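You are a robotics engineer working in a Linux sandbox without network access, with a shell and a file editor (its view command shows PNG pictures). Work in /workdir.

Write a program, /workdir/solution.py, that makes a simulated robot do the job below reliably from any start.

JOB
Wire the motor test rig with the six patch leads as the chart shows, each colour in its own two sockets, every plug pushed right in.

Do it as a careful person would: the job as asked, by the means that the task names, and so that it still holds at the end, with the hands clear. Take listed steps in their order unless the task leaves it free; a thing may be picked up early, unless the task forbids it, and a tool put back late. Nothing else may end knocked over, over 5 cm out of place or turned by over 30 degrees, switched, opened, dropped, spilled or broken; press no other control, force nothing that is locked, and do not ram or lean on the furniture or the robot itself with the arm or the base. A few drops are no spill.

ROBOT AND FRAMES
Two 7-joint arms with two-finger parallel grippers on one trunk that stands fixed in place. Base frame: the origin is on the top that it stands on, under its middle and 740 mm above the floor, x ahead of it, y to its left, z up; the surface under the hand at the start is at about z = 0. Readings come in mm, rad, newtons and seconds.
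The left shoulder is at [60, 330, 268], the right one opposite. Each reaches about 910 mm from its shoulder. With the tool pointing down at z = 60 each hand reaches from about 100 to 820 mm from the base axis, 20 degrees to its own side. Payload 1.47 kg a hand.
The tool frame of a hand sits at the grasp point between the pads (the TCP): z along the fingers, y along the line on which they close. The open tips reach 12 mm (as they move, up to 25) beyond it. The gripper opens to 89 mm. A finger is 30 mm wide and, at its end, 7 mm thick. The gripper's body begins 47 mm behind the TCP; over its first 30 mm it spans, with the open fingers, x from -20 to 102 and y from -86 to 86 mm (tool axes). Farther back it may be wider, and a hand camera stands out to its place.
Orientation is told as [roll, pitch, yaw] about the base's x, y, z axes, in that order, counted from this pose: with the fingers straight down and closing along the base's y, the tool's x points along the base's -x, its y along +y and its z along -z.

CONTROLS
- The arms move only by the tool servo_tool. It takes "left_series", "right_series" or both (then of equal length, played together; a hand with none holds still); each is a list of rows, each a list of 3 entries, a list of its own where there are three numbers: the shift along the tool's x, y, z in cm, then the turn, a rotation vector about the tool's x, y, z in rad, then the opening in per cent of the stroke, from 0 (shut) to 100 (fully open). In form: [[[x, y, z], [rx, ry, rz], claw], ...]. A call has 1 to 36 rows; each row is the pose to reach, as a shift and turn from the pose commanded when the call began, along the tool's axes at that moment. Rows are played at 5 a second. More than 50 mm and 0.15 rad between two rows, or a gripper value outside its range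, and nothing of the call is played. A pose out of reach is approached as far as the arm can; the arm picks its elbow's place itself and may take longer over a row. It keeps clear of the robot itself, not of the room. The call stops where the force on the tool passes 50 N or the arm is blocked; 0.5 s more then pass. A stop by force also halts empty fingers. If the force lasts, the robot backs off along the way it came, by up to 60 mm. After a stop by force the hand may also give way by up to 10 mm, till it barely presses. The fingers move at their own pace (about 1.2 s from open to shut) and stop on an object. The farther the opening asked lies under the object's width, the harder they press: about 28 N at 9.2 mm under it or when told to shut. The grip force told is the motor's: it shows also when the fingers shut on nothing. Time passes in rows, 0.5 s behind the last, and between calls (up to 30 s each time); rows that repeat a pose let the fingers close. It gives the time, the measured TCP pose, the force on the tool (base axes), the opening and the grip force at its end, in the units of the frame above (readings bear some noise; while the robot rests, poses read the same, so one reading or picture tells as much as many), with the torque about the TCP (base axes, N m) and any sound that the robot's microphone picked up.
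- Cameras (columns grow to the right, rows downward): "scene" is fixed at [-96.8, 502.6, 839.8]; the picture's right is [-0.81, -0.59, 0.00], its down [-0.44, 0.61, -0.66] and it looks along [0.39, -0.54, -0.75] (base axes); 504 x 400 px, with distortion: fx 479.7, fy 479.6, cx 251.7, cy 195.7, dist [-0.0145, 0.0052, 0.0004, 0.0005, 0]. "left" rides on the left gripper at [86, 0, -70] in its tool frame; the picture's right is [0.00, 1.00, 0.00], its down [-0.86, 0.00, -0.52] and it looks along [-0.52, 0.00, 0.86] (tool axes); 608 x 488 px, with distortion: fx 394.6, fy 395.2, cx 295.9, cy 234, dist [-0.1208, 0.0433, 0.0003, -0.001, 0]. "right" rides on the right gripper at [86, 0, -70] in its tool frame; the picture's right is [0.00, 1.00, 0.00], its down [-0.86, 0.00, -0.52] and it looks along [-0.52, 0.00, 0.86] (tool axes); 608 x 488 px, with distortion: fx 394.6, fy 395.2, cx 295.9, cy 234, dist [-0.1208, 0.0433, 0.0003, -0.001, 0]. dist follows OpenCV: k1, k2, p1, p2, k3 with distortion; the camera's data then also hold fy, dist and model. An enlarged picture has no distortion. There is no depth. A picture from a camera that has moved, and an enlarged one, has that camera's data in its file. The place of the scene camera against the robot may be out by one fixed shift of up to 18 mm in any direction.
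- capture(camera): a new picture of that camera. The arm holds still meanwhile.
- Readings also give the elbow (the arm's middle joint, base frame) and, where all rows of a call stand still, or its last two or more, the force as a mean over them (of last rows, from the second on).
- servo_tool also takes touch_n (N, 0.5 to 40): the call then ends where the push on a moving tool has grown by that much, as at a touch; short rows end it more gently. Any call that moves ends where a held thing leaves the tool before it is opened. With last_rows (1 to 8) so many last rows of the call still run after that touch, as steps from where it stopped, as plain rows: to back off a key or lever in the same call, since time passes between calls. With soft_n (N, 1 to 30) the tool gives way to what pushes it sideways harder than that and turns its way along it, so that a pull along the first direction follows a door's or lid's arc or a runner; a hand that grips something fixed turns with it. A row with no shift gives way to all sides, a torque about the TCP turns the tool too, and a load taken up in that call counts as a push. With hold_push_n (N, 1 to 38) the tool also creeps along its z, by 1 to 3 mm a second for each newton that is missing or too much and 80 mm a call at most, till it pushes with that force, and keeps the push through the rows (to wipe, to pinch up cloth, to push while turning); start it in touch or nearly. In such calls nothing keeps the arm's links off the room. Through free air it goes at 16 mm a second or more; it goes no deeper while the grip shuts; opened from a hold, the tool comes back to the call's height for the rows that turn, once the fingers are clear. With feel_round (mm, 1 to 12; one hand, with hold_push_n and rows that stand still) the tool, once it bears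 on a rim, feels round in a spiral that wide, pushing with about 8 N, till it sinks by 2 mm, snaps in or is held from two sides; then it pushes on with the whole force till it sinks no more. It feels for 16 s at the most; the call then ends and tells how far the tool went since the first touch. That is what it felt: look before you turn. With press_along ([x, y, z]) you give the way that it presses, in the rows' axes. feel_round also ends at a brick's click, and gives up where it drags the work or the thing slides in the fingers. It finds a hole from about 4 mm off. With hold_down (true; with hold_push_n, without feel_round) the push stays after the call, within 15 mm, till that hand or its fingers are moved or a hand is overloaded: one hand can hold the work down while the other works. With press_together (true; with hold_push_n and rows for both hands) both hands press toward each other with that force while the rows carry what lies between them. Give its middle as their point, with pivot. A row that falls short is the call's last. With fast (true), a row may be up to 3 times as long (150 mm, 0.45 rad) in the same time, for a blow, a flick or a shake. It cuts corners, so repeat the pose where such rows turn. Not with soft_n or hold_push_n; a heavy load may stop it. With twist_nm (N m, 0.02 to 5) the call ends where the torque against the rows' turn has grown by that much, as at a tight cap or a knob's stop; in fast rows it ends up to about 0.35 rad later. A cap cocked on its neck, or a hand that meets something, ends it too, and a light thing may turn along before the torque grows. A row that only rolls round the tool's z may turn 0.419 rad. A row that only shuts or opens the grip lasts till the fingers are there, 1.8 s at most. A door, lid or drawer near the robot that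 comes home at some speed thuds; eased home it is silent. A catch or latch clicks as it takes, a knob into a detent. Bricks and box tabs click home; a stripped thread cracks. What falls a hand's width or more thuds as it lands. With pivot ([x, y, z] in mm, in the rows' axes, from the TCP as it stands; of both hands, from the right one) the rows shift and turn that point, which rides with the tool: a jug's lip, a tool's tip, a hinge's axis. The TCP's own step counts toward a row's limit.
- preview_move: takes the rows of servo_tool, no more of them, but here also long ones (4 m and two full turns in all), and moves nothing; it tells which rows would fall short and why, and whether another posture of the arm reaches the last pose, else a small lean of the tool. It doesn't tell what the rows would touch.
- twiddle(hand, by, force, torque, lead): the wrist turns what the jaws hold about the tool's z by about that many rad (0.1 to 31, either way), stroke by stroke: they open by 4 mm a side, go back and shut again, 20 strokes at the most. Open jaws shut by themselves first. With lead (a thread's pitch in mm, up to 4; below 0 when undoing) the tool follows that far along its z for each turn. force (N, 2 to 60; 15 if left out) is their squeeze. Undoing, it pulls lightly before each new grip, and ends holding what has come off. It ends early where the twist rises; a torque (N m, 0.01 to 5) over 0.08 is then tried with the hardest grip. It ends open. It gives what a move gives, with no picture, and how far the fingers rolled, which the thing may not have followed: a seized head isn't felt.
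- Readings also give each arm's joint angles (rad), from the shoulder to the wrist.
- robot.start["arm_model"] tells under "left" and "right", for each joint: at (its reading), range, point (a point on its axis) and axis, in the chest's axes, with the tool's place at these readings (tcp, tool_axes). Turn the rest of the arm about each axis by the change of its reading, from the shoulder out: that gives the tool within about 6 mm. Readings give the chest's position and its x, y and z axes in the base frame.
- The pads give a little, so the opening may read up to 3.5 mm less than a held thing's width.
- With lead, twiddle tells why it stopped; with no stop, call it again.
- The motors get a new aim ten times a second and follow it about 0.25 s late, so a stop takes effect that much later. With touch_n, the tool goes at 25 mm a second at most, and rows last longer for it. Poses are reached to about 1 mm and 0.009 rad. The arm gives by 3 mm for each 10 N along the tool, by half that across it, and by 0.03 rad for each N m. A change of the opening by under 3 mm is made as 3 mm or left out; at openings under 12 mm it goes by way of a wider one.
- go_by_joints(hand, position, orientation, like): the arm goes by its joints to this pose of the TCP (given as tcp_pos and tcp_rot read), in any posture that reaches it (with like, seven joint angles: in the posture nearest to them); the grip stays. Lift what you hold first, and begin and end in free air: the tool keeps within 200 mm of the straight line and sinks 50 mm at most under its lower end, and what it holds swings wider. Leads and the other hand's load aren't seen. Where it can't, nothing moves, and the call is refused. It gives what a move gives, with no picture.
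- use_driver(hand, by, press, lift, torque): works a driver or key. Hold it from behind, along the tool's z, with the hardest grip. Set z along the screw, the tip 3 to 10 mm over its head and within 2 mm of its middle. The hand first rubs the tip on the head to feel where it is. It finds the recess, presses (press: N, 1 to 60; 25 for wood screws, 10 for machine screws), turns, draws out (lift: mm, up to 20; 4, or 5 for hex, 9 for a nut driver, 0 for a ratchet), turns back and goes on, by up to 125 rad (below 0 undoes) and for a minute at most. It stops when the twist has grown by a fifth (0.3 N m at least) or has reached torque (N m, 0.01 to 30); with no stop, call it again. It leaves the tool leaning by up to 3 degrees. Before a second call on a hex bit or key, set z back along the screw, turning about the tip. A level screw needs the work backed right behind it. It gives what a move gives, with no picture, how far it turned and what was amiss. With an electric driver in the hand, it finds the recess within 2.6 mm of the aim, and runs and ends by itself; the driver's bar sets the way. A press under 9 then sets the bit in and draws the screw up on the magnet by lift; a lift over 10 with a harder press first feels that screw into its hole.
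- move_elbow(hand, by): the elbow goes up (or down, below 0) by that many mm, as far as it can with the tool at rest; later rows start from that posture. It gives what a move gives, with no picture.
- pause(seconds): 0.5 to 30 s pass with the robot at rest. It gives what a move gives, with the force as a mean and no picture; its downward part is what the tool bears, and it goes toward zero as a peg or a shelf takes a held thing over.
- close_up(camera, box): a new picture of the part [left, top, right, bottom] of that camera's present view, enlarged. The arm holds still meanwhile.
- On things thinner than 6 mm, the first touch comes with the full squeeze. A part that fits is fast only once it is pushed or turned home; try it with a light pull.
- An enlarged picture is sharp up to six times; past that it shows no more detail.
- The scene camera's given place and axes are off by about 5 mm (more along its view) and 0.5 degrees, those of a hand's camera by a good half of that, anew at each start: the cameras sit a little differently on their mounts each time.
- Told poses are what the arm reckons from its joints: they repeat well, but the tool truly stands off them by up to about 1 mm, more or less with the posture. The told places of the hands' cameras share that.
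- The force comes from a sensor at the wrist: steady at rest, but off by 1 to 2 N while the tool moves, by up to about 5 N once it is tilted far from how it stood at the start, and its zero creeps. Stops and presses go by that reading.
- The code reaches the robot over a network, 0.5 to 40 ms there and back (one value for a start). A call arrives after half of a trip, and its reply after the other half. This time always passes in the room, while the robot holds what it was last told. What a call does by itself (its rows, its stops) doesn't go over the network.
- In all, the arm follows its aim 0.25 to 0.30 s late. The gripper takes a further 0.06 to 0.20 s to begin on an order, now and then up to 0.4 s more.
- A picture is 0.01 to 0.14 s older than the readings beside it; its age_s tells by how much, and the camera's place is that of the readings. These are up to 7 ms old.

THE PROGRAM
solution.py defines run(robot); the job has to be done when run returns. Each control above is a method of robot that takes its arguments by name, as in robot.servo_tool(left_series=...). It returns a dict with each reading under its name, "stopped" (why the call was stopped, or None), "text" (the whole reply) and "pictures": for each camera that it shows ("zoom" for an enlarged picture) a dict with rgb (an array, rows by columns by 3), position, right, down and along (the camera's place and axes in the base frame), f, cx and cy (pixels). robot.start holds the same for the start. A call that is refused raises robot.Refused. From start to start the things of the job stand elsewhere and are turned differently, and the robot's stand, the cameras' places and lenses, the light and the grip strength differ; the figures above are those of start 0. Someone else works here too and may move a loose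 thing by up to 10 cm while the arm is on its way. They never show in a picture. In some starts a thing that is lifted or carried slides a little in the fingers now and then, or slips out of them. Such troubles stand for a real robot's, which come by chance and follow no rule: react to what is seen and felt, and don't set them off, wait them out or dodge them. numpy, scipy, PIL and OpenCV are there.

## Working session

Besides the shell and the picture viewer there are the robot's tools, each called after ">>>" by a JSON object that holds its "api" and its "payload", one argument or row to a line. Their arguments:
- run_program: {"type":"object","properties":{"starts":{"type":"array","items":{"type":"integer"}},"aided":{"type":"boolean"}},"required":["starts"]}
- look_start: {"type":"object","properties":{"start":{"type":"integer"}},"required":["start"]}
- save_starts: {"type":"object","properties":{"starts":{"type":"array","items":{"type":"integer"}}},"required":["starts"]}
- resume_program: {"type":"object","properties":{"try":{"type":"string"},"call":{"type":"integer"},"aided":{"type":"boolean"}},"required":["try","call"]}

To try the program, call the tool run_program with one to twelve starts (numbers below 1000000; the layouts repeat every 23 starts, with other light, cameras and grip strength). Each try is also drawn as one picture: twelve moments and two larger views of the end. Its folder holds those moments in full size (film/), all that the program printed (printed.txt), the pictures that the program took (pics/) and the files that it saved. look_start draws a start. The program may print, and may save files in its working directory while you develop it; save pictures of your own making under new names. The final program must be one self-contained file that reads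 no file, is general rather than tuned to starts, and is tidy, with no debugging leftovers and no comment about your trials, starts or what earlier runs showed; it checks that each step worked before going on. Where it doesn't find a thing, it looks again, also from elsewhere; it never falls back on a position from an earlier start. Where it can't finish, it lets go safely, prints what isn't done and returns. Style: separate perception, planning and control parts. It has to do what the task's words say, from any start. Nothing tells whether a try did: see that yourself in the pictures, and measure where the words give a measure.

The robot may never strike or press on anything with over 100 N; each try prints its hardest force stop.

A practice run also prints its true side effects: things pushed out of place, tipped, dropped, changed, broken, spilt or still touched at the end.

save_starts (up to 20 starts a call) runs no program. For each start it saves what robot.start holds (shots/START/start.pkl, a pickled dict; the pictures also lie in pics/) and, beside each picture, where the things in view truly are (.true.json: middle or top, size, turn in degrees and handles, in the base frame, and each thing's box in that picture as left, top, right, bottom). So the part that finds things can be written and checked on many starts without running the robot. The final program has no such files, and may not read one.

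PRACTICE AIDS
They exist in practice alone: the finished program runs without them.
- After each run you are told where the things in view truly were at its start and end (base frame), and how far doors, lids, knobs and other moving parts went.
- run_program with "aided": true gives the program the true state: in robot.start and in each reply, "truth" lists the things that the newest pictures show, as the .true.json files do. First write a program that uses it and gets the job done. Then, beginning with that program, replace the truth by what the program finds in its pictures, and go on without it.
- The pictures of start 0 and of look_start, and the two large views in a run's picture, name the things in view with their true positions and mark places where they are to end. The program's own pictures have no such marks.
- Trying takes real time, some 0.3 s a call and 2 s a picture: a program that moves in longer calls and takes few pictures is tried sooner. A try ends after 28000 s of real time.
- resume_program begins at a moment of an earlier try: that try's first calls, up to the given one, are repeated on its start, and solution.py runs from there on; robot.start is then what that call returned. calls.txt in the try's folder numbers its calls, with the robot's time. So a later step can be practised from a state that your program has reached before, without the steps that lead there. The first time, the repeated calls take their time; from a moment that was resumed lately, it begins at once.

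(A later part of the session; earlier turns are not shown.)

```bash
cd /workdir; cat src/n_handwork.py src/o_job.py
```

```text
# ======================================================================
# Control: taking, setting in and pressing home
# ======================================================================

SEATED_TOP = BODY_FOOT - BODY_TOP
STEEPEST_PITCH = np.radians(63.0)
PRESS_FORCE = 28.0


class Handwork:
    def __init__(self, cell):
        self.cell, self.arms = cell, cell.arms

    def lower(self, hand, goal, touch, step=1.5):
        """Goes slowly toward a pose until it is there or touches; returns how far above it the hand stopped."""
        self.arms.move(hand, goal, step, touch_n=touch)
        return self.arms.poses[hand][2] - goal[2]

    def come_above(self, carry, opening, height):
        hand = carry.hand
        self.cell.park(other_hand(hand))
        if not self.cell.go(hand, carry.entry):
            raise Setback(f"the {hand} arm has no way to the plug")
        self.arms.reach(hand, straight_route(self.arms.poses[hand], raised(carry.route[0], height), 20.0), opening=opening)

    def drift(self, hand, colour, plug):
        """Looks from above the grasp whether the plug is still there, and returns how far off it seems."""
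        if not in_picture(self.arms.poses[hand][None], plug.middle[None]).all():
            return np.zeros(3)
        view = self.arms.enlarged(hand, plug.middle, 30.0)
        fitter = PlugFitter([view], [lead_maps(view, view.px_per_mm(plug.middle))[1][colour]], plug.middle)
        seen = fitter.refine(plug.origin, plug.frame, near_pose(plug, 1.5, 0.01))
        debug("drift", seen.middle - plug.middle, plug=seen, views=[view], rig=self.cell.rig)
        if fitter.colour_share(seen.origin[None], seen.frame[None])[0] < 0.3:
            raise Setback(f"the {colour} plug is no longer where it was")
        return (seen.middle - plug.middle) * (seen.score > 0.5)

    def take(self, hand, pose, widths):
        """Comes down to a pose, shuts the fingers, and checks that what they hold is of the right width."""
        if self.lower(hand, raised(pose, 5.0), 8.0, 5.0) > 3 or self.lower(hand, raised(pose, -0.6), 3.5, 1.0) > 4.0:
            raise Setback(f"something stops the fingers {self.arms.poses[hand][2] - pose[2]:.0f} mm too high")
        self.arms.set_opening(hand, 0.0)
        debug("shut", self.arms.openings[hand], "high", round(self.arms.poses[hand][2] - pose[2], 1))
        if not widths[0] < self.arms.openings[hand] < widths[1]:
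            raise Setback(f"the fingers shut to {self.arms.openings[hand]:.1f} mm")

    def carry(self, hand, poses, width):
        self.arms.reach_through(hand, poses, 25.0)
        if self.arms.openings[hand] < width:
            raise Setback("the lead slipped out of the fingers")

    def inspect(self, hand, colour, held):
        """How the plug now sits in the fingers, which it should do as `held`."""
        pose = self.arms.poses[hand]
        view = self.arms.enlarged(hand, held.carried_to(pose).middle, 20.0)
        seen = HeldPlugFitter(view, colour, pose).fit(held)
        debug("inspect", seen.tip - held.tip, plug=seen.carried_to(pose), views=[view], rig=self.cell.rig)
        return seen if seen.score > 0.4 else held

    def set_in(self, hand, held, socket):
        """Lowers the pin into the socket as far as the fingers allow, lets go, and returns the plug as it stands."""
        angles = upright_angles(held.pin, self.arms.poses[hand][5])
        if angles[1] > STEEPEST_PITCH + 0.2:
            raise Setback("the plug has turned too far in the fingers")
        angles[1] = min(angles[1], STEEPEST_PITCH)
        mouth = pose_with(held.tip, socket, angles)
        goal = raised(mouth, -min(14.5, carried(mouth, HAND_POINTS)[:, 2].min() - PANEL_Z - 0.3))

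        def depth():
            return mouth[2] - self.arms.poses[hand][2]

        self.arms.reach_through(hand, [raised(mouth, 12.0), raised(mouth, 3.0)])
        self.lower(hand, goal, 9.0)
        debug("depth", round(depth(), 1), "of", round(mouth[2] - goal[2], 1))
        if depth() < 6.0:
            self.arms.follow(hand, [self.arms.poses[hand]] * 3, hold_push_n=10.0, feel_round=4.0,
                             press_along=(-UP @ frames_of(mouth)).tolist())
            debug("feel", round(depth(), 1), (self.arms.poses[hand] - mouth)[:2])
        if depth() < 6.0 or self.arms.openings[hand] < 9:
            raise Setback("the pin didn't go into the socket")
        standing = held.carried_to(self.arms.poses[hand])
        self.arms.set_opening(hand, OPENING + 2)
        self.arms.reach_through(hand, [raised(self.arms.poses[hand], height) for height in (10.0, 35.0, ENTRY_RISE)])
        return standing

    def press(self, touch):
        """Pushes on the top of the plug in a socket with the shut fingers, and tells whether it is home."""
        hand, top = touch.hand, touch.route[0]
        self.come_above(touch, 0.0, 14.0)
        reply = self.arms.follow(hand, [raised(top, 14.0)] * 3, hold_push_n=PRESS_FORCE)
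        proud = self.arms.poses[hand][2] - top[2]
        debug("press", round(proud, 1), "snap" in reply["text"], reply["stopped"], self.arms.forces[hand], reply.get(hand + "_mean force"))
        self.arms.reach_through(hand, [raised(top, 15.0), raised(top, ENTRY_RISE)])
        return -2.5 < proud < 1.2

    def withdraw(self, hand):
        """Sets down whatever the hand holds, and lifts it clear with the fingers wide enough to keep hold of nothing."""
        def height():
            return self.cell.room.furniture_distance(carried(self.arms.poses[hand], HAND_POINTS)).min()

        if self.arms.claws[hand] == 0 and self.arms.openings[hand] > 1.0:
            self.arms.move(hand, raised(self.arms.poses[hand], -max(height() - 8, 0)), 5.0, touch_n=5.0)
        if height() < ENTRY_RISE - 20:
            self.arms.set_opening(hand, OPENING + 2)
            tips = carried(self.arms.poses[hand], HAND_POINTS[HAND_POINTS[:, 2] > 15])
            above = raised(self.arms.poses[hand], max((self.cell.rig.height(tips, 25.0) + 3 - tips[:, 2]).max(), 3))
            self.arms.move(hand, above, 10.0)
            self.arms.set_opening(hand, 44.0)
            self.arms.move(hand, raised(above, ENTRY_RISE - height()), 20.0)
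        self.arms.set_opening(hand, OPENING)

# ======================================================================
# The job
# ======================================================================

GOOD_COST, WORST_COST = 5.0, 8.0
PREFERRED_ORDER = ("red", "blue", "green", "yellow", "white", "black")


class Job:
    def __init__(self, robot):
        self.cell = Cell(robot)
        self.arms, self.work = self.cell.arms, Handwork(self.cell)
        self.wiring, self.lookout = {}, None
        self.seated, self.standing = {}, {}
        self.tries = dict.fromkeys(COLOURS, 0)
        self.failed_grasps, self.failed_landings, self.failed_presses = [], [], []

    def prepare(self):
        self.cell.calibrate()
        self.wiring = self.cell.read_wiring()
        self.lookout = Lookout(self.cell)

    def socket(self, name):
        return self.cell.rig.sockets[name]

    def seated_of(self, colour):
        return [self.seated[name] for name in self.wiring[colour] if name in self.seated]

    # ---- choosing what to do

    def obstacles(self, colour):
        """Points where a plug of this colour should not be laid down."""
        courses = [cable_course(*self.seated_of(c)) for c in COLOURS if len(self.seated_of(c)) == 2]
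        sockets = [self.socket(name)[None] for name in [*self.seated, *self.wiring[colour]]]
        return np.vstack(courses + sockets + [self.lookout.cables[c] for c in COLOURS if c != colour])

    def landing_costs(self, colour, spots):
        costs = spot_costs(self.cell.room, spots, self.obstacles(colour))
        for spot in (spot for c, spot in self.failed_landings if c == colour):
            costs += 1.2 * np.exp(-(np.linalg.norm(spots - spot, axis=1) / 45) ** 2)
        return costs

    def best_carry(self, place, plan):
        """The cheapest of the carries that `plan` makes for each hand; the second hand is asked only if need be."""
        best = None
        for penalty, hand in zip((0.0, 0.5), self.cell.hands_for(place)):
            if best is None or best.cost > GOOD_COST:
                for carry in filter(None, plan(hand, self.cell.room_for(hand))):
                    carry.cost += penalty
                    best = carry if best is None or carry.cost < best.cost else best
        return best

    def with_failures(self, poses, costs):
        """The costs of grasps, raised for those like one that has failed."""
        for failed in self.failed_grasps:
            costs = costs + 3.0 * ((np.linalg.norm(poses[:, :3] - failed[:3], axis=1) < 8)
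                                   & (np.linalg.norm(frames_of(poses) - frames_of(failed), axis=(1, 2)) < 0.4))
        return costs

    def errands(self, colour, plug, far_end):
        """The ways of a plug into the free sockets of its colour: (socket's name, landing, line, boot costs)."""
        room = self.cell.room
        empty = [self.socket(name) for name in SOCKETS if name not in self.seated and name not in self.wiring[colour]]
        for name, other in itertools.permutations(self.wiring[colour]):
            socket, partner = self.socket(name), self.seated.get(other)
            if name in self.seated:
                continue
            headings = boot_costs(socket, self.socket(other), partner, empty) - 0.5
            if partner:
                yield name, None, second_plug_line(plug, partner, socket), headings
                continue
            spots = ground_spots(room.rig, socket, 115, 170, 10)
            for cost, landing in landings(room, spots, self.landing_costs(colour, spots), socket)[:2]:
                aside = np.maximum(np.abs(wrap(YAWS - heading(landing - socket))) - 1.0, 0)
                yield name, landing, first_plug_line(plug, far_end, landing, socket), headings + 0.6 * cost + aside ** 2

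    def plan_insertion(self, colour, plug, clutter, far_end):
        """The best carry of a plug into a free socket of its colour, or None."""
        room, others = self.cell.room, list(self.seated.values())
        rolled, roll = rolled_down(plug)
        poses, costs = plug_grasps(room, rolled, clutter, others + self.lookout.others(plug))
        debug("grasps", costs[:3], round(np.degrees(roll)))
        if len(poses) == 0:
            return None
        costs = self.with_failures(poses, costs) + 1.5 * roll ** 2
        errands = [(name, landing, line, socket_ends(room, rolled, poses, self.socket(name), headings, others))
                   for name, landing, line, headings in self.errands(colour, rolled, far_end)]

        def plan(hand, room):
            postures = room.kinematics[hand].postures(poses, room.joints[hand])
            for name, landing, line, ends in errands:
                carry = plan_carry(room, hand, poses, costs, line, *ends, postures)
                if carry:
                    carry.plug, carry.held = plug, rolled.seen_from(carry.route[0])
                    carry.socket, carry.landing = name, landing
                yield carry

        return self.best_carry(plug.origin, plan)

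    def plan_relay(self, colour, plug, clutter, far_end):
        """The best carry of a loose lead by its cable to where its plugs will be easier to take, or None."""
        room = self.cell.room
        pinches = cable_pinches(room, clutter, colour, plug, list(self.seated.values()) + self.lookout.others(plug))
        pinches = sorted(((place, poses, self.with_failures(poses, costs)) for place, poses, costs in pinches),
                         key=lambda pinch: pinch[2].min())
        spots = ground_spots(room.rig, plug.origin, 0, 420, 15)
        costs = self.landing_costs(colour, spots) + np.linalg.norm(spots - plug.origin, axis=1) / 600
        lays = []
        for spot in (spot for _, spot in landings(room, spots, costs, room.rig.origin)[:4]):
            goal = np.where(np.abs(np.linalg.norm(spots - spot, axis=1) - 135) < 20, costs, np.inf).argmin()
            cost, _ = landings(room, spot[None], self.landing_costs(colour, spot[None]), spots[goal], 1)[0]
            lays.append((cost + 0.5 * costs[goal], spot, spots[goal]))
        for (place, poses, costs), (_, landing, goal) in itertools.product(pinches[:4], sorted(lays, key=lambda lay: lay[0])[:2]):
            line = relay_line(place, far_end, landing, goal)
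            ends = pose_with(FINGER_END * UP, line.points[-1], YAWS[:, None] * UP)
            end_costs = furniture_costs(room, ends) + plug_costs(ends, list(self.seated.values()))
            end_angles, end_costs = np.tile(ends[:, 3:], (len(poses), 1, 1)), np.tile(end_costs, (len(poses), 1))
            carry = self.best_carry(place, lambda hand, room: [plan_carry(room, hand, poses, costs, line, end_angles, end_costs)])
            if carry:
                carry.landing = landing
                return carry
        return None

    def next_colour(self):
        """A lead that is half done, else one that lies uppermost; None when all are done."""
        lookout = self.lookout
        begun = [c for c in COLOURS if len(self.seated_of(c)) == 1]
        fresh = [c for c in COLOURS if not self.seated_of(c)]
        urgent = [c for c in begun if self.tries[c] < 8 or not fresh]
        if urgent:
            colour = min(urgent, key=self.tries.get)
            lookout.search({colour: self.seated_of(colour)}, 150.0)
            return colour
        if not fresh:
            return None

        def rank(colour):
            return (4 * sum(lower == colour and upper in fresh for upper, lower in lookout.crossings)
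                    + 3 * (2 - sum(plug.score > SURE_SCORE for plug in lookout.plugs[colour]))
                    + 1.5 * self.tries[colour] + 0.5 * PREFERRED_ORDER.index(colour))

        likeliest = lookout.hints[min(fresh, key=rank)]
        group = [c for c in fresh if cKDTree(likeliest).query(lookout.hints[c])[0].min() < 230]
        lookout.search({c: [] for c in group}, 125.0)
        if not any(plug.score > SURE_SCORE for c in group for plug in lookout.plugs[c]):
            lookout.search({c: [] for c in group}, np.inf)
        return min(group, key=rank)

    # ---- doing it

    def lay_far_end(self, colour, carry, width):
        """Carries the lead until its far end lies on the landing spot, setting that down anew if it lies amiss."""
        hand, route, work = carry.hand, carry.route, self.work
        above, laid = carry.line.corners[-4], carry.line.corners[-3]
        self.lookout.forget(colour)
        self.lookout.hints[colour] = carry.landing[None]
        self.failed_landings.append((colour, carry.landing))
        work.carry(hand, route[1:laid + 1], width)
        shift = np.zeros(3)
        for again in (True, True, False):
            plug = self.lookout.glance(hand, colour, carry.landing)
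            debug("landed", plug and (plug.middle - carry.landing).round(), plug=plug, views=[self.arms.last_view], rig=self.cell.rig)
            if plug is None:
                return
            self.lookout.hints[colour] = plug.middle[None]
            costs = self.landing_costs(colour, np.array([lifted(plug.middle, self.cell.rig.height(plug.middle)), carry.landing]))
            if not again or costs[0] < costs[1] + 1.2 and np.linalg.norm(plug.middle - carry.landing) < 45:
                return
            back = shifted(route[above:laid + 1], shift)[::-1]
            shift = np.clip(shift + lifted(carry.landing - plug.middle, 0), -80, 80)
            down = shifted(route[above:laid + 1], shift)
            detour = np.vstack([back, raised(np.array([back[-1], down[0]]), 35.0), down])
            if not is_clear(self.cell.room, hand, detour):
                return
            work.carry(hand, detour, width)

    def insert(self, colour, carry):
        hand, work = carry.hand, self.work
        debug("insert", colour, carry.socket, hand, round(carry.cost, 1), carry.route[0], carry.route[-1][3:], None if carry.landing is None else self.cell.rig.to_local(carry.landing).round())
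        self.failed_grasps.append(carry.route[0])
        work.come_above(carry, OPENING, 40.0)
        work.take(hand, shifted(carry.route[0], work.drift(hand, colour, carry.plug)), (10.0, 13.6))
        self.standing.pop(colour, None)
        done = 0
        if carry.landing is not None:
            self.lay_far_end(colour, carry, 9.0)
            done = carry.line.corners[-3]
        work.carry(hand, carry.route[done + 1:carry.line.corners[-2] + 1], 9.0)
        held, socket = work.inspect(hand, colour, carry.held), self.socket(carry.socket)
        self.standing[colour] = seated_plug(socket, heading(held.carried_to(self.arms.poses[hand]).boot))
        work.set_in(hand, held, socket)
        self.press_home(colour, carry.socket, self.standing[colour])

    def press_home(self, colour, name, plug):
        top = self.socket(name) + SEATED_TOP * UP
        touch = self.best_carry(top, lambda hand, room: [plan_touch(room, hand, top)])
        if touch is None or not self.work.press(touch):
            self.failed_presses.append(name)
            raise Setback(f"the {colour} plug is not home in {name}")
        self.note_seated(colour, name, plug)

    def note_seated(self, colour, name, plug):
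        self.seated[name] = seated_plug(self.socket(name), heading(plug.boot))
        self.standing.pop(colour, None)
        self.lookout.forget(colour)
        debug("SEATED", colour, name, len(self.seated))

    def relay(self, colour, carry):
        hand, work = carry.hand, self.work
        debug("relay", colour, hand, round(carry.cost, 1), carry.route[0], self.cell.rig.to_local(carry.landing).round())
        self.failed_grasps.append(carry.route[0])
        work.come_above(carry, OPENING, 40.0)
        work.take(hand, carry.route[0], (0.9, 7.5))
        self.lay_far_end(colour, carry, 0.9)
        work.carry(hand, carry.route[carry.line.corners[-3] + 1:carry.line.corners[-2] + 1], 0.9)
        work.withdraw(hand)

    def settle_doubt(self, colour):
        """Looks at a socket where a plug may have been left standing, and presses that home or else takes it anew."""
        plug, clutter = self.lookout.measure(colour, self.standing[colour])
        name = min(self.wiring[colour], key=lambda name: np.linalg.norm(self.socket(name) - plug.tip))
        off = plug.origin - self.socket(name) - BODY_FOOT * UP
        if plug.score < 0.4 or plug.tilt > 0.3 or np.linalg.norm(off[:2]) > 5:
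            del self.standing[colour]
        elif name in self.failed_presses and off[2] < 0.8:
            self.note_seated(colour, name, plug)
        elif self.failed_presses.count(name) < 2:
            self.press_home(colour, name, plug)
        else:
            self.failed_presses = [n for n in self.failed_presses if n != name]
            self.take_anew(colour, plug, clutter, None)

    def take_anew(self, colour, plug, clutter, far_end):
        """Pulls a plug out of its socket and sets it in again, with its lead laid out afresh."""
        carry = self.plan_insertion(colour, plug, clutter, far_end)
        if carry is None:
            raise Setback(f"no way to take the {colour} plug out again")
        self.insert(colour, carry)

    def advance(self, colour):
        """Seats one plug of a colour, or else lays the lead out better."""
        self.tries[colour] += 1
        seen, measured, best = self.lookout.plugs[colour], [], None
        for rough in sorted(seen, key=lambda p: plug_grasps(self.cell.room, rolled_down(p)[0], None, [])[1].min(initial=5.0)):
            far_end = next((p for p in seen if p is not rough), None)
            plug, clutter = self.lookout.measure(colour, rough)
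            measured.append((plug, clutter, far_end))
            carry = self.plan_insertion(colour, *measured[-1]) if plug.score > SURE_SCORE - 0.05 else None
            if carry and (best is None or carry.cost < best.cost):
                best = carry
            if best and best.cost < GOOD_COST:
                break
        measured = [m for m in measured if m[0].score > 0.3]
        if best and best.cost < WORST_COST + 0.5 * self.tries[colour]:
            self.insert(colour, best)
        elif self.seated_of(colour):
            name = next(name for name in self.wiring[colour] if name in self.seated)
            plug, clutter = self.lookout.measure(colour, self.seated[name])
            self.standing[colour] = self.seated.pop(name)
            self.take_anew(colour, plug, clutter, measured[0][0] if measured else None)
        elif relays := list(filter(None, (self.plan_relay(colour, *m) for m in measured))):
            self.relay(colour, min(relays, key=lambda carry: carry.cost))
        elif best:
            self.insert(colour, best)
        else:
            raise Setback(f"no way to take the {colour} lead")

    def step(self):
        """Does the next thing; tells whether there was any left to do."""
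        if self.standing:
            self.settle_doubt(next(iter(self.standing)))
            return True
        colour = self.next_colour()
        if colour is None or self.tries[colour] >= 16:
            return False
        self.advance(colour)
        return True

    def wire(self):
        for _ in range(80):
            try:
                if not self.step():
                    return
            except Setback as setback:
                print("Setback:", setback)
                for hand in set(HANDS) - self.cell.parked:
                    self.work.withdraw(hand)
```

```bash
cd /workdir; cat src/g_arm.py src/h_moves.py src/i_grasp.py
```

```text
# ======================================================================
# Planning: the arms' kinematics and the room round them
# ======================================================================

CAMERA_PLACE = np.array([86.0, 0.0, -70.0])
CAMERA_AXES = np.column_stack([[0, 1, 0], unit([-0.856, 0, -0.517]), unit([-0.517, 0, 0.856])])
FINGER_HALF_WIDTH, FINGER_THICKNESS = 15.0, 7.0


def finger_reach(opening):
    """How far the finger ends stand beyond the TCP."""
    return float(np.interp(opening, [0, 12, 25, 53, 89], [24.2, 24.8, 24.6, 21.7, 11.8]))


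def hand_boxes(opening):
    """The gripper as boxes in the tool's axes: x from, x to, y from, y to, z from, z to."""
    gap, end = opening / 2, finger_reach(opening)
    finger = [(-15, 15, gap, gap + FINGER_THICKNESS, end - 39, end),
              (-8, 8, gap, gap + 13.5, end - 39, end - 9),
              (-14, 14, gap + 3, gap + 19, -47, end - 39),
              (-7, 7, gap + 15, gap + 32, -47, end - 48),
              (-7, 7, gap + 30, 0.68 * gap + 56, -62, -36)]
    mirrored = [(x0, x1, -y1, -y0, z0, z1) for x0, x1, y0, y1, z0, z1 in finger]
    body = [(-22, 31, -54, 54, -77, -47), (-36, 37, -54, 54, -160, -77), (-56, -30, -30, 30, -121, -83),
            (74, 97, -13, 13, -88, -65), (85, 109, -13, 13, -100, -78)]
    return np.array(finger + mirrored + body, float)


def hand_points(opening, spacing=12.0):
    """Points along the edges and end faces of the gripper's boxes."""
    points = []
    for box in hand_boxes(opening):
        size = spacing * (1.0 if box[5] > -45 else 2.0)
        ticks = [np.linspace(box[2 * i], box[2 * i + 1], int(np.ceil((box[2 * i + 1] - box[2 * i]) / size)) + 1)
                 for i in range(3)]
        inside = grid(*ticks)
        faces = (inside == box[0::2]) | (inside == box[1::2])
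        points.append(inside[(faces.sum(1) >= 2) | (inside[:, 2] == box[5])])
    return np.vstack(points)


class Kinematics:
    """One arm's joints, for many postures at once."""

    def __init__(self, start, hand):
        model, chest = start["arm_model"][hand], np.array(start["chest position"], float)
        axes = np.array(start["chest axes"], float)
        self.rest, self.limits = np.array(model["at"]), np.array(model["range"])
        self.points, self.axes = np.array(model["point"]) @ axes + chest, unit(np.array(model["axis"]) @ axes)
        self.tcp, self.tool = np.array(model["tcp"]) @ axes + chest, (np.array(model["tool_axes"]) @ axes).T
        self.crosses = [np.cross(np.eye(3), axis) for axis in self.axes]
        self.shoulder, self.sense = self.points[0], np.sign(self.axes[0, 2])

    def forward(self, joints):
        """TCPs, tool frames, and a point on and the direction of each joint's axis."""
        frame, shift = np.tile(np.eye(3), (len(joints), 1, 1)), np.zeros((len(joints), 3))
        points, axes = np.empty((2, len(joints), 7, 3))
        change = (joints - self.rest)[..., None, None]
        for i, cross in enumerate(self.crosses):
            points[:, i], axes[:, i] = frame @ self.points[i] + shift, frame @ self.axes[i]
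            frame = frame @ (np.eye(3) + np.sin(change[:, i]) * cross + (1 - np.cos(change[:, i])) * (cross @ cross))
            shift = points[:, i] - frame @ self.points[i]
        return frame @ self.tcp + shift, frame @ self.tool, points, axes

    def approach(self, joints, poses, rounds):
        """Least joint motion toward the poses, as the servo makes it; and the error before the last round."""
        frames = frames_of(poses)
        for _ in range(rounds):
            tcp, tool, points, axes = self.forward(joints)
            error = np.hstack([(poses[..., :3] - tcp) / 300,
                               Rotation.from_matrix(frames @ tool.swapaxes(1, 2)).as_rotvec()])
            rates = np.concatenate([np.cross(axes, tcp[:, None] - points) / 300, axes], -1)
            change = (rates @ np.linalg.solve(rates.swapaxes(1, 2) @ rates + 1e-3 * np.eye(6), error[..., None]))[..., 0]
            joints = joints + change * np.minimum(1, 0.6 / (np.abs(change).max(1, keepdims=True) + 1e-9))
        return joints, np.linalg.norm(error, axis=1)

    def postures(self, poses, present):
        """Various postures that reach the poses, and the number of the pose that each belongs to."""
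        seeds = np.array([(-swivel, 0.1, swivel, 1.9, wrist, 1.1, 0.0)
                          for swivel in (-1.4, -0.7, 0.0, 0.7, 1.4) for wrist in (-1.5, 0.0, 1.5)])
        bearing = heading(poses[:, :3] - 250 * frames_of(poses)[:, :, 2] - self.shoulder)
        joints = seeds + (self.sense * bearing)[:, None, None] * np.eye(7)[0]
        joints = np.concatenate([joints, np.tile(present, (len(poses), 1, 1))], 1)
        numbers = np.repeat(np.arange(len(poses)), joints.shape[1])
        joints, wanted = joints.reshape(-1, 7), poses[numbers]
        spin = Rotation.from_matrix(self.forward(joints)[1].swapaxes(1, 2) @ frames_of(wanted)).as_quat()
        joints[:, 6] += self.sense * 2 * np.arctan2(spin[:, 2], spin[:, 3])
        joints, error = self.approach(joints, wanted, 12)
        joints[:, 0::2] = wrap(joints[:, 0::2])
        good = (error < 0.003) & (self.joint_margin(joints) > 0)
        joints, numbers = joints[good], numbers[good]
        _, first = np.unique(np.c_[numbers, np.round(joints / 0.35)], axis=0, return_index=True)
        return joints[first], numbers[first]

    def joint_margin(self, joints):
        """Distance from the joints' limits, a stretched elbow and an upper arm laid far back, as mm."""
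        free = np.minimum(joints - self.limits[:, 0], self.limits[:, 1] - joints).min(-1)
        return 250 * (np.minimum.reduce([free, joints[..., 3] - 0.45, joints[..., 1] + 1.35]) - 0.04)

    LINK_RADII = np.array([66, 66, 62, 56, 60, 62, 58, 56, 56, 50, 48, 50, 58, 50, 46, 62, 54, 30, 24, 34, 34], float)
    HAND_SPHERES = np.array([(0, 0, -110), (0, 0, -55), (90, 0, -82), (0, 0, 2), (0, 50, -18), (0, -50, -18)], float)
    UPPER_ARM, FOREARM, WRIST_AND_HAND, HAND = slice(0, 5), slice(8, 10), slice(11, 21), slice(15, 21)

    def spheres(self, joints):
        """Centres of the spheres that stand for the links, their side housings and the hand."""
        tcp, tool, points, axes = self.forward(joints)
        shoulder, upper, elbow, wrist, flange = (points[:, i] for i in (0, 2, 3, 4, 6))
        rise, forearm = upper - shoulder, axes[:, 4] * ((elbow - wrist) * axes[:, 4]).sum(-1, keepdims=True)
        links = [shoulder, shoulder + 65 * axes[:, 1], shoulder + 0.3 * rise + 55 * axes[:, 1],
                 shoulder + 0.45 * rise, shoulder + 0.8 * rise, elbow + 18 * axes[:, 3], elbow - 55 * axes[:, 3],
                 wrist + 0.8 * forearm - 55 * axes[:, 3], wrist + 0.78 * forearm, wrist + 0.55 * forearm,
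                 wrist + 0.3 * forearm - 20 * axes[:, 5], wrist - 55 * axes[:, 5], wrist,
                 flange - 105 * tool[:, :, 2], flange - 35 * tool[:, :, 2]]
        return np.concatenate([np.stack(links, 1), self.HAND_SPHERES @ tool.swapaxes(1, 2) + tcp[:, None]], 1)


def segment_distance(points, a, b):
    along = np.clip((points - a) @ (b - a) / ((b - a) @ (b - a) + 1e-9), 0, 1)
    return np.linalg.norm(points - a - along[..., None] * (b - a), axis=-1)


class Room:
    """Clearances from the furniture and from the robot itself; `joints` holds both arms' present postures."""

    POST = [((0, 0, 0), (0, 0, 70), 52), ((55, 0, 90), (-90, 0, 90), 40),
            ((-24, 0, 100), (-165, 0, 720), 24), ((-165, 0, 720), (-60, 0, 980), 60)]
    LEAD_HEIGHT = 25.0

    def __init__(self, rig, kinematics, joints):
        self.rig, self.kinematics, self.joints = rig, kinematics, joints
        self.chart = Chart(rig.to_base([135.0, 0.0, 0.0]), rig.place[2], half_width=290.0)
        self.columns = {hand: [(lifted(k.shoulder, 0), k.shoulder, 50), (lifted(k.shoulder, -50),) * 2 + (82,)]
                        for hand, k in kinematics.items()}

    def with_posture(self, hand, joints):
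        """The room as it would be with one arm in another posture."""
        room = copy.copy(self)
        room.joints = {**self.joints, hand: joints}
        return room

    def furniture_distance(self, points):
        """Distance from the table, the blocks on it, the chart and the walls; below zero inside them."""
        local = self.rig.to_local(points)
        x, y, z = local[..., 0], local[..., 1], local[..., 2]
        distance = np.minimum.reduce([z, y - SIDE_WALL_Y, BACK_WALL_X - x, self.chart.distance(points)])
        for x0, x1, y0, y1, top in BLOCKS:
            block = corner_distance(np.maximum(x0 - x, x - x1), np.maximum(y0 - y, y - y1), z - top)
            distance = np.minimum(distance, block)
        return distance

    def stand_distance(self, points, hands=HANDS):
        """Distance from the robot's post and the arms' columns."""
        capsules = self.POST + [capsule for hand in hands for capsule in self.columns[hand]]
        return np.min([segment_distance(points, np.array(a, float), np.array(b, float)) - r for a, b, r in capsules], 0)

    def is_open_ground(self, eye, point):
        """Whether a point is one where a lead can lie, with neither the chart nor the robot's stand before it."""
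        local = self.rig.to_local(point)
        sight = np.linspace(point, eye, 80)
        return bool(not within(TRAY, local) and not within(NEIGHBOURS[0], local) and not within(MOTOR, local, -6)
                    and SIDE_WALL_Y < local[1] and local[0] < BACK_WALL_X and self.stand_distance(sight).min() > 0
                    and not self.chart.hides(eye, point))

    def arm_margin(self, hand, joints, with_hand=False):
        """Least clearance of each posture; the hand counts against what stands on the table only if asked."""
        arm, other = self.kinematics[hand], other_hand(hand)
        centres, radii = arm.spheres(joints), arm.LINK_RADII
        fixed = np.minimum(self.furniture_distance(centres), self.stand_distance(centres, [other]))
        fixed[:, 8:] = np.minimum(fixed[:, 8:], self.stand_distance(centres[:, 8:], [hand]))
        fixed[:, arm.HAND] += -self.LEAD_HEIGHT if with_hand else np.inf

        def apart(part, others, other_radii):
            squares = ((centres[:, part] ** 2).sum(-1)[:, :, None] + (others ** 2).sum(-1)[:, None]
                       - 2 * centres[:, part] @ others.swapaxes(1, 2))
            return (np.sqrt(np.maximum(squares, 0)) - radii[part, None] - other_radii).min((1, 2))

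        return np.minimum.reduce([
            (fixed - radii).min(1), arm.joint_margin(joints),
            apart(arm.WRIST_AND_HAND, centres[:, arm.UPPER_ARM], radii[arm.UPPER_ARM]),
            apart(arm.HAND, centres[:, arm.FOREARM], radii[arm.FOREARM]),
            apart(slice(None), self.kinematics[other].spheres(self.joints[other][None]), radii) - 15])

    def robot_hides(self, hand, joints, eyes, points):
        """For each posture of an arm and its camera's place: which of the points lie behind a part of the robot."""
        arm, other = self.kinematics[hand], other_hand(hand)
        still = list(zip(self.kinematics[other].spheres(self.joints[other][None])[0], arm.LINK_RADII))
        for a, b, radius in self.POST + [column[0] for column in self.columns.values()]:
            count = int(np.linalg.norm(np.subtract(b, a)) / radius) + 2
            still += [(centre, radius) for centre in np.linspace(a, b, count)]
        centres = np.concatenate([arm.spheres(joints)[:, :12], np.tile([c for c, _ in still], (len(joints), 1, 1))], 1)
        radii = np.r_[arm.LINK_RADII[:12], [r for _, r in still]]
        sights, offsets = points - eyes[:, None], centres - eyes[:, None]
        along = np.clip(unit(sights) @ offsets.swapaxes(1, 2), 0, np.linalg.norm(sights, axis=-1, keepdims=True))
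        beside = (offsets ** 2).sum(-1)[:, None] - 2 * along * (unit(sights) @ offsets.swapaxes(1, 2)) + along ** 2
        return (beside < radii ** 2).any(-1)


# ======================================================================
# Planning: moves through free air, and where to look from
# ======================================================================

SIGHT = unit(CAMERA_AXES @ [0.0, -0.22, 1.0])
JOINT_WEIGHTS = np.array([1.0, 1.0, 1.0, 1.0, 0.8, 0.8, 0.6])
SAFE_MARGIN = 20.0


def travel_cost(start, goals):
    change = np.abs(goals - start) * JOINT_WEIGHTS
    return change.max(-1) + 0.15 * change.sum(-1)


def tightness(margin):
    """A cost that grows as a clearance shrinks."""
    return np.where(margin > 0, (np.maximum(45 - margin, 0) / 22) ** 2, np.inf)


def free_path(room, hand, goal, rng):
    """Postures that lead to the goal by straight joint moves, or None."""
    start = room.joints[hand]
    need = min(SAFE_MARGIN, *(room.arm_margin(hand, np.array([start, goal]), True) - 3))

    def clear(a, b):
        a, b = (x.copy() for x in np.broadcast_arrays(np.atleast_2d(a), np.atleast_2d(b)))
        good = np.ones(len(a), bool)
        for shares in (np.arange(1, 4) / 4, np.arange(1, 16, 2) / 16, np.r_[2:32:8, 6:32:8, 1:32:2] / 32):
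            if good.any():
                between = a[good, None] + shares[:, None] * (b - a)[good, None]
                good[good] = room.arm_margin(hand, between.reshape(-1, 7), True).reshape(-1, len(shares)).min(1) > need
        return good

    if clear(start, goal)[0]:
        return [goal]
    spread = rng.uniform(0.1, 0.9, (500, 1))
    vias = start + rng.uniform(0, 1, (500, 1)) * (goal - start) + spread * rng.normal(size=(500, 7))
    vias = vias[room.arm_margin(hand, vias, True) > SAFE_MARGIN + 10]
    vias = vias[np.argsort(travel_cost(start, vias) + travel_cost(vias, goal))[:160]]
    from_start, to_goal = clear(start, vias), clear(vias, goal)
    if (from_start & to_goal).any():
        return [vias[from_start & to_goal][0], goal]
    for first in vias[from_start][:25]:
        seconds = vias[to_goal][:25]
        linked = clear(first, seconds) if len(seconds) else np.zeros(0, bool)
        if linked.any():
            return [first, seconds[linked][0], goal]
    return None


def in_picture(poses, points):
    """For each pose, which points the hand camera shows clear of the open fingers."""
    local = (points - carried(poses, CAMERA_PLACE[None])) @ (frames_of(poses) @ CAMERA_AXES)
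    x, y = (local[..., i] / np.maximum(local[..., 2], 1.0) for i in range(2))
    return (np.abs(x) < 0.74) & (y > -0.58) & (y < 0.11)


def look_choices(room, hand, points, distance, toward=-UP, unlike=()):
    """Postures for a look at some points along about `toward`, with their costs; `unlike` lists earlier views."""
    points = np.atleast_2d(points)
    angles = grid([-0.4, 0.0, 0.4], np.arange(-0.7, 1.5, 0.35), np.arange(12) * np.pi / 6)
    poses = pose_with(CAMERA_PLACE + distance * SIGHT, points.mean(0), angles)
    sights = frames_of(poses) @ SIGHT
    costs = 5.0 * np.arccos(np.clip(sights @ toward, -1, 1)) ** 2 + 12.0 * (1 - in_picture(poses, points).mean(1))
    for earlier in unlike:
        before = unit(points.mean(0) - earlier.position)
        costs += 14.0 * np.maximum(0.5 - np.arccos(np.clip(sights @ before, -1, 1)), 0)
    best = np.argsort(costs)[:60]
    joints, numbers = room.kinematics[hand].postures(poses[best], room.joints[hand])
    numbers = best[numbers]
    if len(joints) == 0:
        return joints, np.zeros(0)
    hidden = room.robot_hides(hand, joints, carried(poses[numbers], CAMERA_PLACE[None])[:, 0], points)
    return joints, (costs[numbers] + 12.0 * hidden.mean(1) + 0.6 * travel_cost(room.joints[hand], joints)
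                    + tightness(room.arm_margin(hand, joints, True)))


def parking_choices(room, hand):
    """Upright postures that leave the bench to the other arm, with their costs."""
    arm = room.kinematics[hand]
    bearings = np.sign(arm.shoulder[1]) * arm.sense * np.array([0.0, 0.3, 0.6, 0.9])
    joints = np.array([[bearing, -0.45, 0.0, 1.5, 0.0, 1.9, 0.0] for bearing in bearings])
    joints[:, 6] = np.clip(room.joints[hand][6], -2.0, 2.0)
    return joints, 0.5 * (0.9 - np.abs(bearings)) + tightness(room.arm_margin(hand, joints, True))


def cleared_for(room, hand):
    """The room as it will be once the other arm is parked."""
    other = other_hand(hand)
    joints, costs = parking_choices(room.with_posture(hand, parking_choices(room, hand)[0][-1]), other)
    return room.with_posture(other, joints[costs.argmin()])

# ======================================================================
# Planning: how to take hold of a plug or a cable
# ======================================================================
# A plug is held by the upper half of its body, with the fingers slanting by up to 62 degrees to the pin.
# So one that lies flat can be picked up and then stood in a socket without a change of grip.

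OPENING, FINGER_END, PAD_INSET = 18.0, 24.8, 1.0
HAND_POINTS = hand_points(OPENING)
PLUG_SPHERES = np.array([(0, 0, z, BODY_RADIUS) for z in (-13, -8, -3, 2, 7)] + [(0, 0, z, 2) for z in (12, 18, 24)])
BOOT_SPHERES = np.array([(7, 0, 0, 3.1), (10, 0, 0, 2.85), (13, 0, 0, 2.6), (16, 0, 0, 2.35)])


def finger_gaps(points, radii, inner, opening):
    """How far spheres, in the tool's axes, are from the room that the fingers sweep between two openings."""
    x, y, z = np.abs(points[..., 0]), np.abs(points[..., 1]), points[..., 2]
    gaps = [corner_distance(x - x1, np.maximum(inner / 2 - y, y - y1), z - z1) for _, x1, _, y1, _, z1 in hand_boxes(opening)[:2]]
    return (np.minimum(*gaps) - radii).min(-1)


def furniture_costs(room, poses):
    """The cost of the hand's nearness to the furniture; the fingertips may come down on a surface."""
    points = carried(poses, HAND_POINTS)
    tips = HAND_POINTS[:, 2] > 15
    beside = room.furniture_distance(points[:, tips] + 3 * UP).min(1) - 2.2
    rest = np.minimum(room.furniture_distance(points[:, ~tips]), room.stand_distance(points[:, ~tips]) - 8).min(1)
    return np.where((beside > 0) & (rest > 3.5), np.clip(1 - rest / 12, 0, 1) ** 2, np.inf)


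def plug_costs(poses, others):
    """The cost of the hand's coming down on or near other plugs."""
    if not others:
        return np.zeros(len(poses))
    points = carried(poses, HAND_POINTS)
    places = np.vstack([[p.top + 3 * p.pin, p.origin + 5 * p.pin, p.tip - 6 * p.pin - 3 * UP] for p in others])
    across, nearest = cKDTree(places[:, :2]).query(points[..., :2])
    gaps = np.hypot(across, np.maximum(points[..., 2] - places[nearest, 2], 0)).min(1) - BODY_RADIUS
    return 4.0 * np.clip(1 - gaps / 7, 0, 1.5) ** 2


def clutter_costs(clutter, rig, poses, inner, opening):
    """The cost of leads under the fingers, or between them and what they are to close on."""
    ys = np.arange(inner, opening / 2 + FINGER_THICKNESS + 0.6, 1.7)
    faces = np.vstack([grid(np.linspace(-15, 15, 16), ys, [FINGER_END]), grid([-15, 15], ys, FINGER_END - np.arange(2, 16, 2)),
                       grid(np.linspace(-8, 8, 7), opening / 2 + np.array([10, 13]), [FINGER_END - 9])])
    faces = np.vstack([faces, faces * [1, -1, 1]])
    points = carried(poses, faces)
    telling = (points[..., 2] < rig.height(points) + 4.5) | (np.abs(faces[:, 1]) < opening / 2)
    under, near = (np.clip((clutter.heights(points, margin) - points[..., 2]) / 2, 0, 1) for margin in (0, 2.5))
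    return ((0.05 * under + 0.006 * near) * (1 + 3 * telling)).sum(1)


def rolled_down(plug):
    """A lying plug as it will be once a finger has come down on its slanting boot; and the angle that it rolls."""
    side = unit(np.cross(UP, plug.pin))
    side *= np.sign(side @ plug.boot)
    angle = heading(side @ plug.frame)
    if abs(plug.pin[2]) > 0.5 or plug.boot[2] < 0 or abs(angle) > np.radians(58):
        return plug, 0.0
    return Plug(plug.origin - 1.0 * abs(angle) * side, plug.frame @ turn(angle * UP), plug.score), abs(angle)


def plug_grasps(room, plug, clutter, others):
    """Poses of the tool for taking a plug such that it can be set in a socket, with their costs."""
    level_spin = heading(np.cross(UP, plug.pin) @ plug.frame) if plug.tilt > 0.5 else 0.0
    spins = level_spin + np.radians(np.r_[0:360:15, -7, 7, 173, 187])
    slant, spin, depth, across = grid(np.radians([0, 20, 35, 45, 55, 62]), spins, [-5, -3.4, -1.5, 0.5, 3], [-4, 0, 2.5, 4.5, 7]).T
    y = level(spin) @ plug.frame.T
    u = np.cross(y, plug.pin)
    cos, sin = np.cos(slant)[:, None], np.sin(slant)[:, None]
    frames = np.stack([cos * u - sin * plug.pin, y, sin * u + cos * plug.pin], -1)
    tcps = plug.origin + depth[:, None] * plug.pin - across[:, None] * frames[:, :, 0] - FINGER_END * frames[:, :, 2]

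    def in_tool(points):
        return (points - tcps[:, None]) @ frames

    def spheres(table):
        return table[:, :3] @ plug.frame.T + plug.origin

    axis = in_tool(plug.origin + np.arange(BODY_TOP + 1.125, BODY_FOOT - 1, 0.25)[:, None] * plug.pin)
    contact = 0.25 * ((np.abs(axis[..., 0]) < FINGER_HALF_WIDTH - 0.8) & (axis[..., 2] < FINGER_END - PAD_INSET)).sum(1)
    overhang = depth + (across + FINGER_HALF_WIDTH) * np.sin(slant) - BODY_FOOT
    boot_gap = finger_gaps(in_tool(spheres(BOOT_SPHERES)), BOOT_SPHERES[:, 3], 2 * BODY_RADIUS, OPENING)
    boot_way, body_way = (np.min([finger_gaps(in_tool(spheres(table) - rise * UP), table[:, 3], OPENING, OPENING)
                                  for rise in range(3, 34, 5)], 0) for table in (BOOT_SPHERES, PLUG_SPHERES))
    good = ((contact > 6.5) & (overhang < 6.5) & (boot_gap > -1.3) & (boot_way > -0.5) & (body_way > 1.2)
            & (frames[:, 2, 2] < -0.45))
    costs = ((np.maximum(12 - contact, 0) / 3.5) ** 2 + 0.1 * np.maximum(overhang - 2, 0) ** 2
             + 0.15 * np.maximum(1.0 - boot_gap, 0) + 0.2 * np.maximum(3.0 - body_way, 0) + 0.3 * slant ** 2)[good]
    poses = pose_of(tcps[good], frames[good])
    if good.any():
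        costs += furniture_costs(room, poses)
    poses, costs = poses[np.isfinite(costs)], costs[np.isfinite(costs)]
    if len(poses):
        costs += plug_costs(poses, others)
    if len(poses) and clutter:
        costs += clutter_costs(clutter, room.rig, poses, BODY_RADIUS + 1.5, OPENING)
    return varied_best(poses, costs)


def cable_pinches(room, clutter, colour, plug, others):
    """Points of the cable near a plug, the best first: (point, tool poses, their costs)."""
    points = clutter.points[colour]
    points = points[segment_distance(points, plug.top, plug.tip) > 17]
    places, ways, costs = [plug.boot_end + 2 * plug.boot], [plug.boot], [3.0 * (plug.score < SURE_SCORE)]
    for point in points[np.unique(np.round(points[:, :2] / 5), axis=0, return_index=True)[1]]:
        near = points[np.linalg.norm((points - point)[:, :2], axis=1) < 7]
        if len(near) > 12:
            _, spreads, axes = np.linalg.svd((near - near.mean(0))[:, :2], full_matrices=False)
            places.append(near.mean(0))
            ways.append(axes[0])
            costs.append(0.5 + np.linalg.norm(places[-1] - plug.boot_end) / 25 + 3 * spreads[1] / spreads[0])
    options = []
    for place, way, cost in zip(places, ways, costs):
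        turned, pitch, offset = grid([0, np.pi, 0.3, -0.3, np.pi + 0.3, np.pi - 0.3], [0, -0.35, 0.35], [-11, -5, 0, 5, 11]).T
        angles = np.c_[0 * pitch, pitch, heading(way) + turned]
        poses = np.array([pose_with(np.array([x, 0, FINGER_END]), place - 9 * UP, a) for x, a in zip(offset, angles)])
        tips = carried(poses, HAND_POINTS[HAND_POINTS[:, 2] > 15])
        poses = raised(poses, np.maximum((room.rig.height(tips, 1.0) - tips[..., 2]).max(1), 0))
        depth = FINGER_END - np.einsum("nj,nj->n", place - poses[:, :3], frames_of(poses)[:, :, 2])
        total = (cost + np.where(depth > 1.0, np.maximum(3 - depth, 0) / 4, np.inf) + 2 * pitch ** 2 + np.abs(np.sin(turned))
                 + furniture_costs(room, poses) + plug_costs(poses, others + [plug])
                 + 0.5 * clutter_costs(clutter, room.rig, poses, OPENING / 2, OPENING))
        options.append((place, *varied_best(poses, total, 6)))
    return sorted((option for option in options if len(option[2])), key=lambda option: option[2][0])


def varied_best(poses, costs, count=14):
    """The cheapest poses, leaving out those that are much like a cheaper one."""
    frames, kept = frames_of(poses) if len(poses) else [], []
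    for k in np.argsort(costs):
        like = [j for j in kept if np.linalg.norm(frames[j] - frames[k]) < 0.15 + 0.05 * len(kept)
                and np.linalg.norm(poses[j, :3] - poses[k, :3]) < 20]
        if not like and np.isfinite(costs[k]) and len(kept) < count:
            kept.append(k)
    return poses[kept], costs[kept]
```

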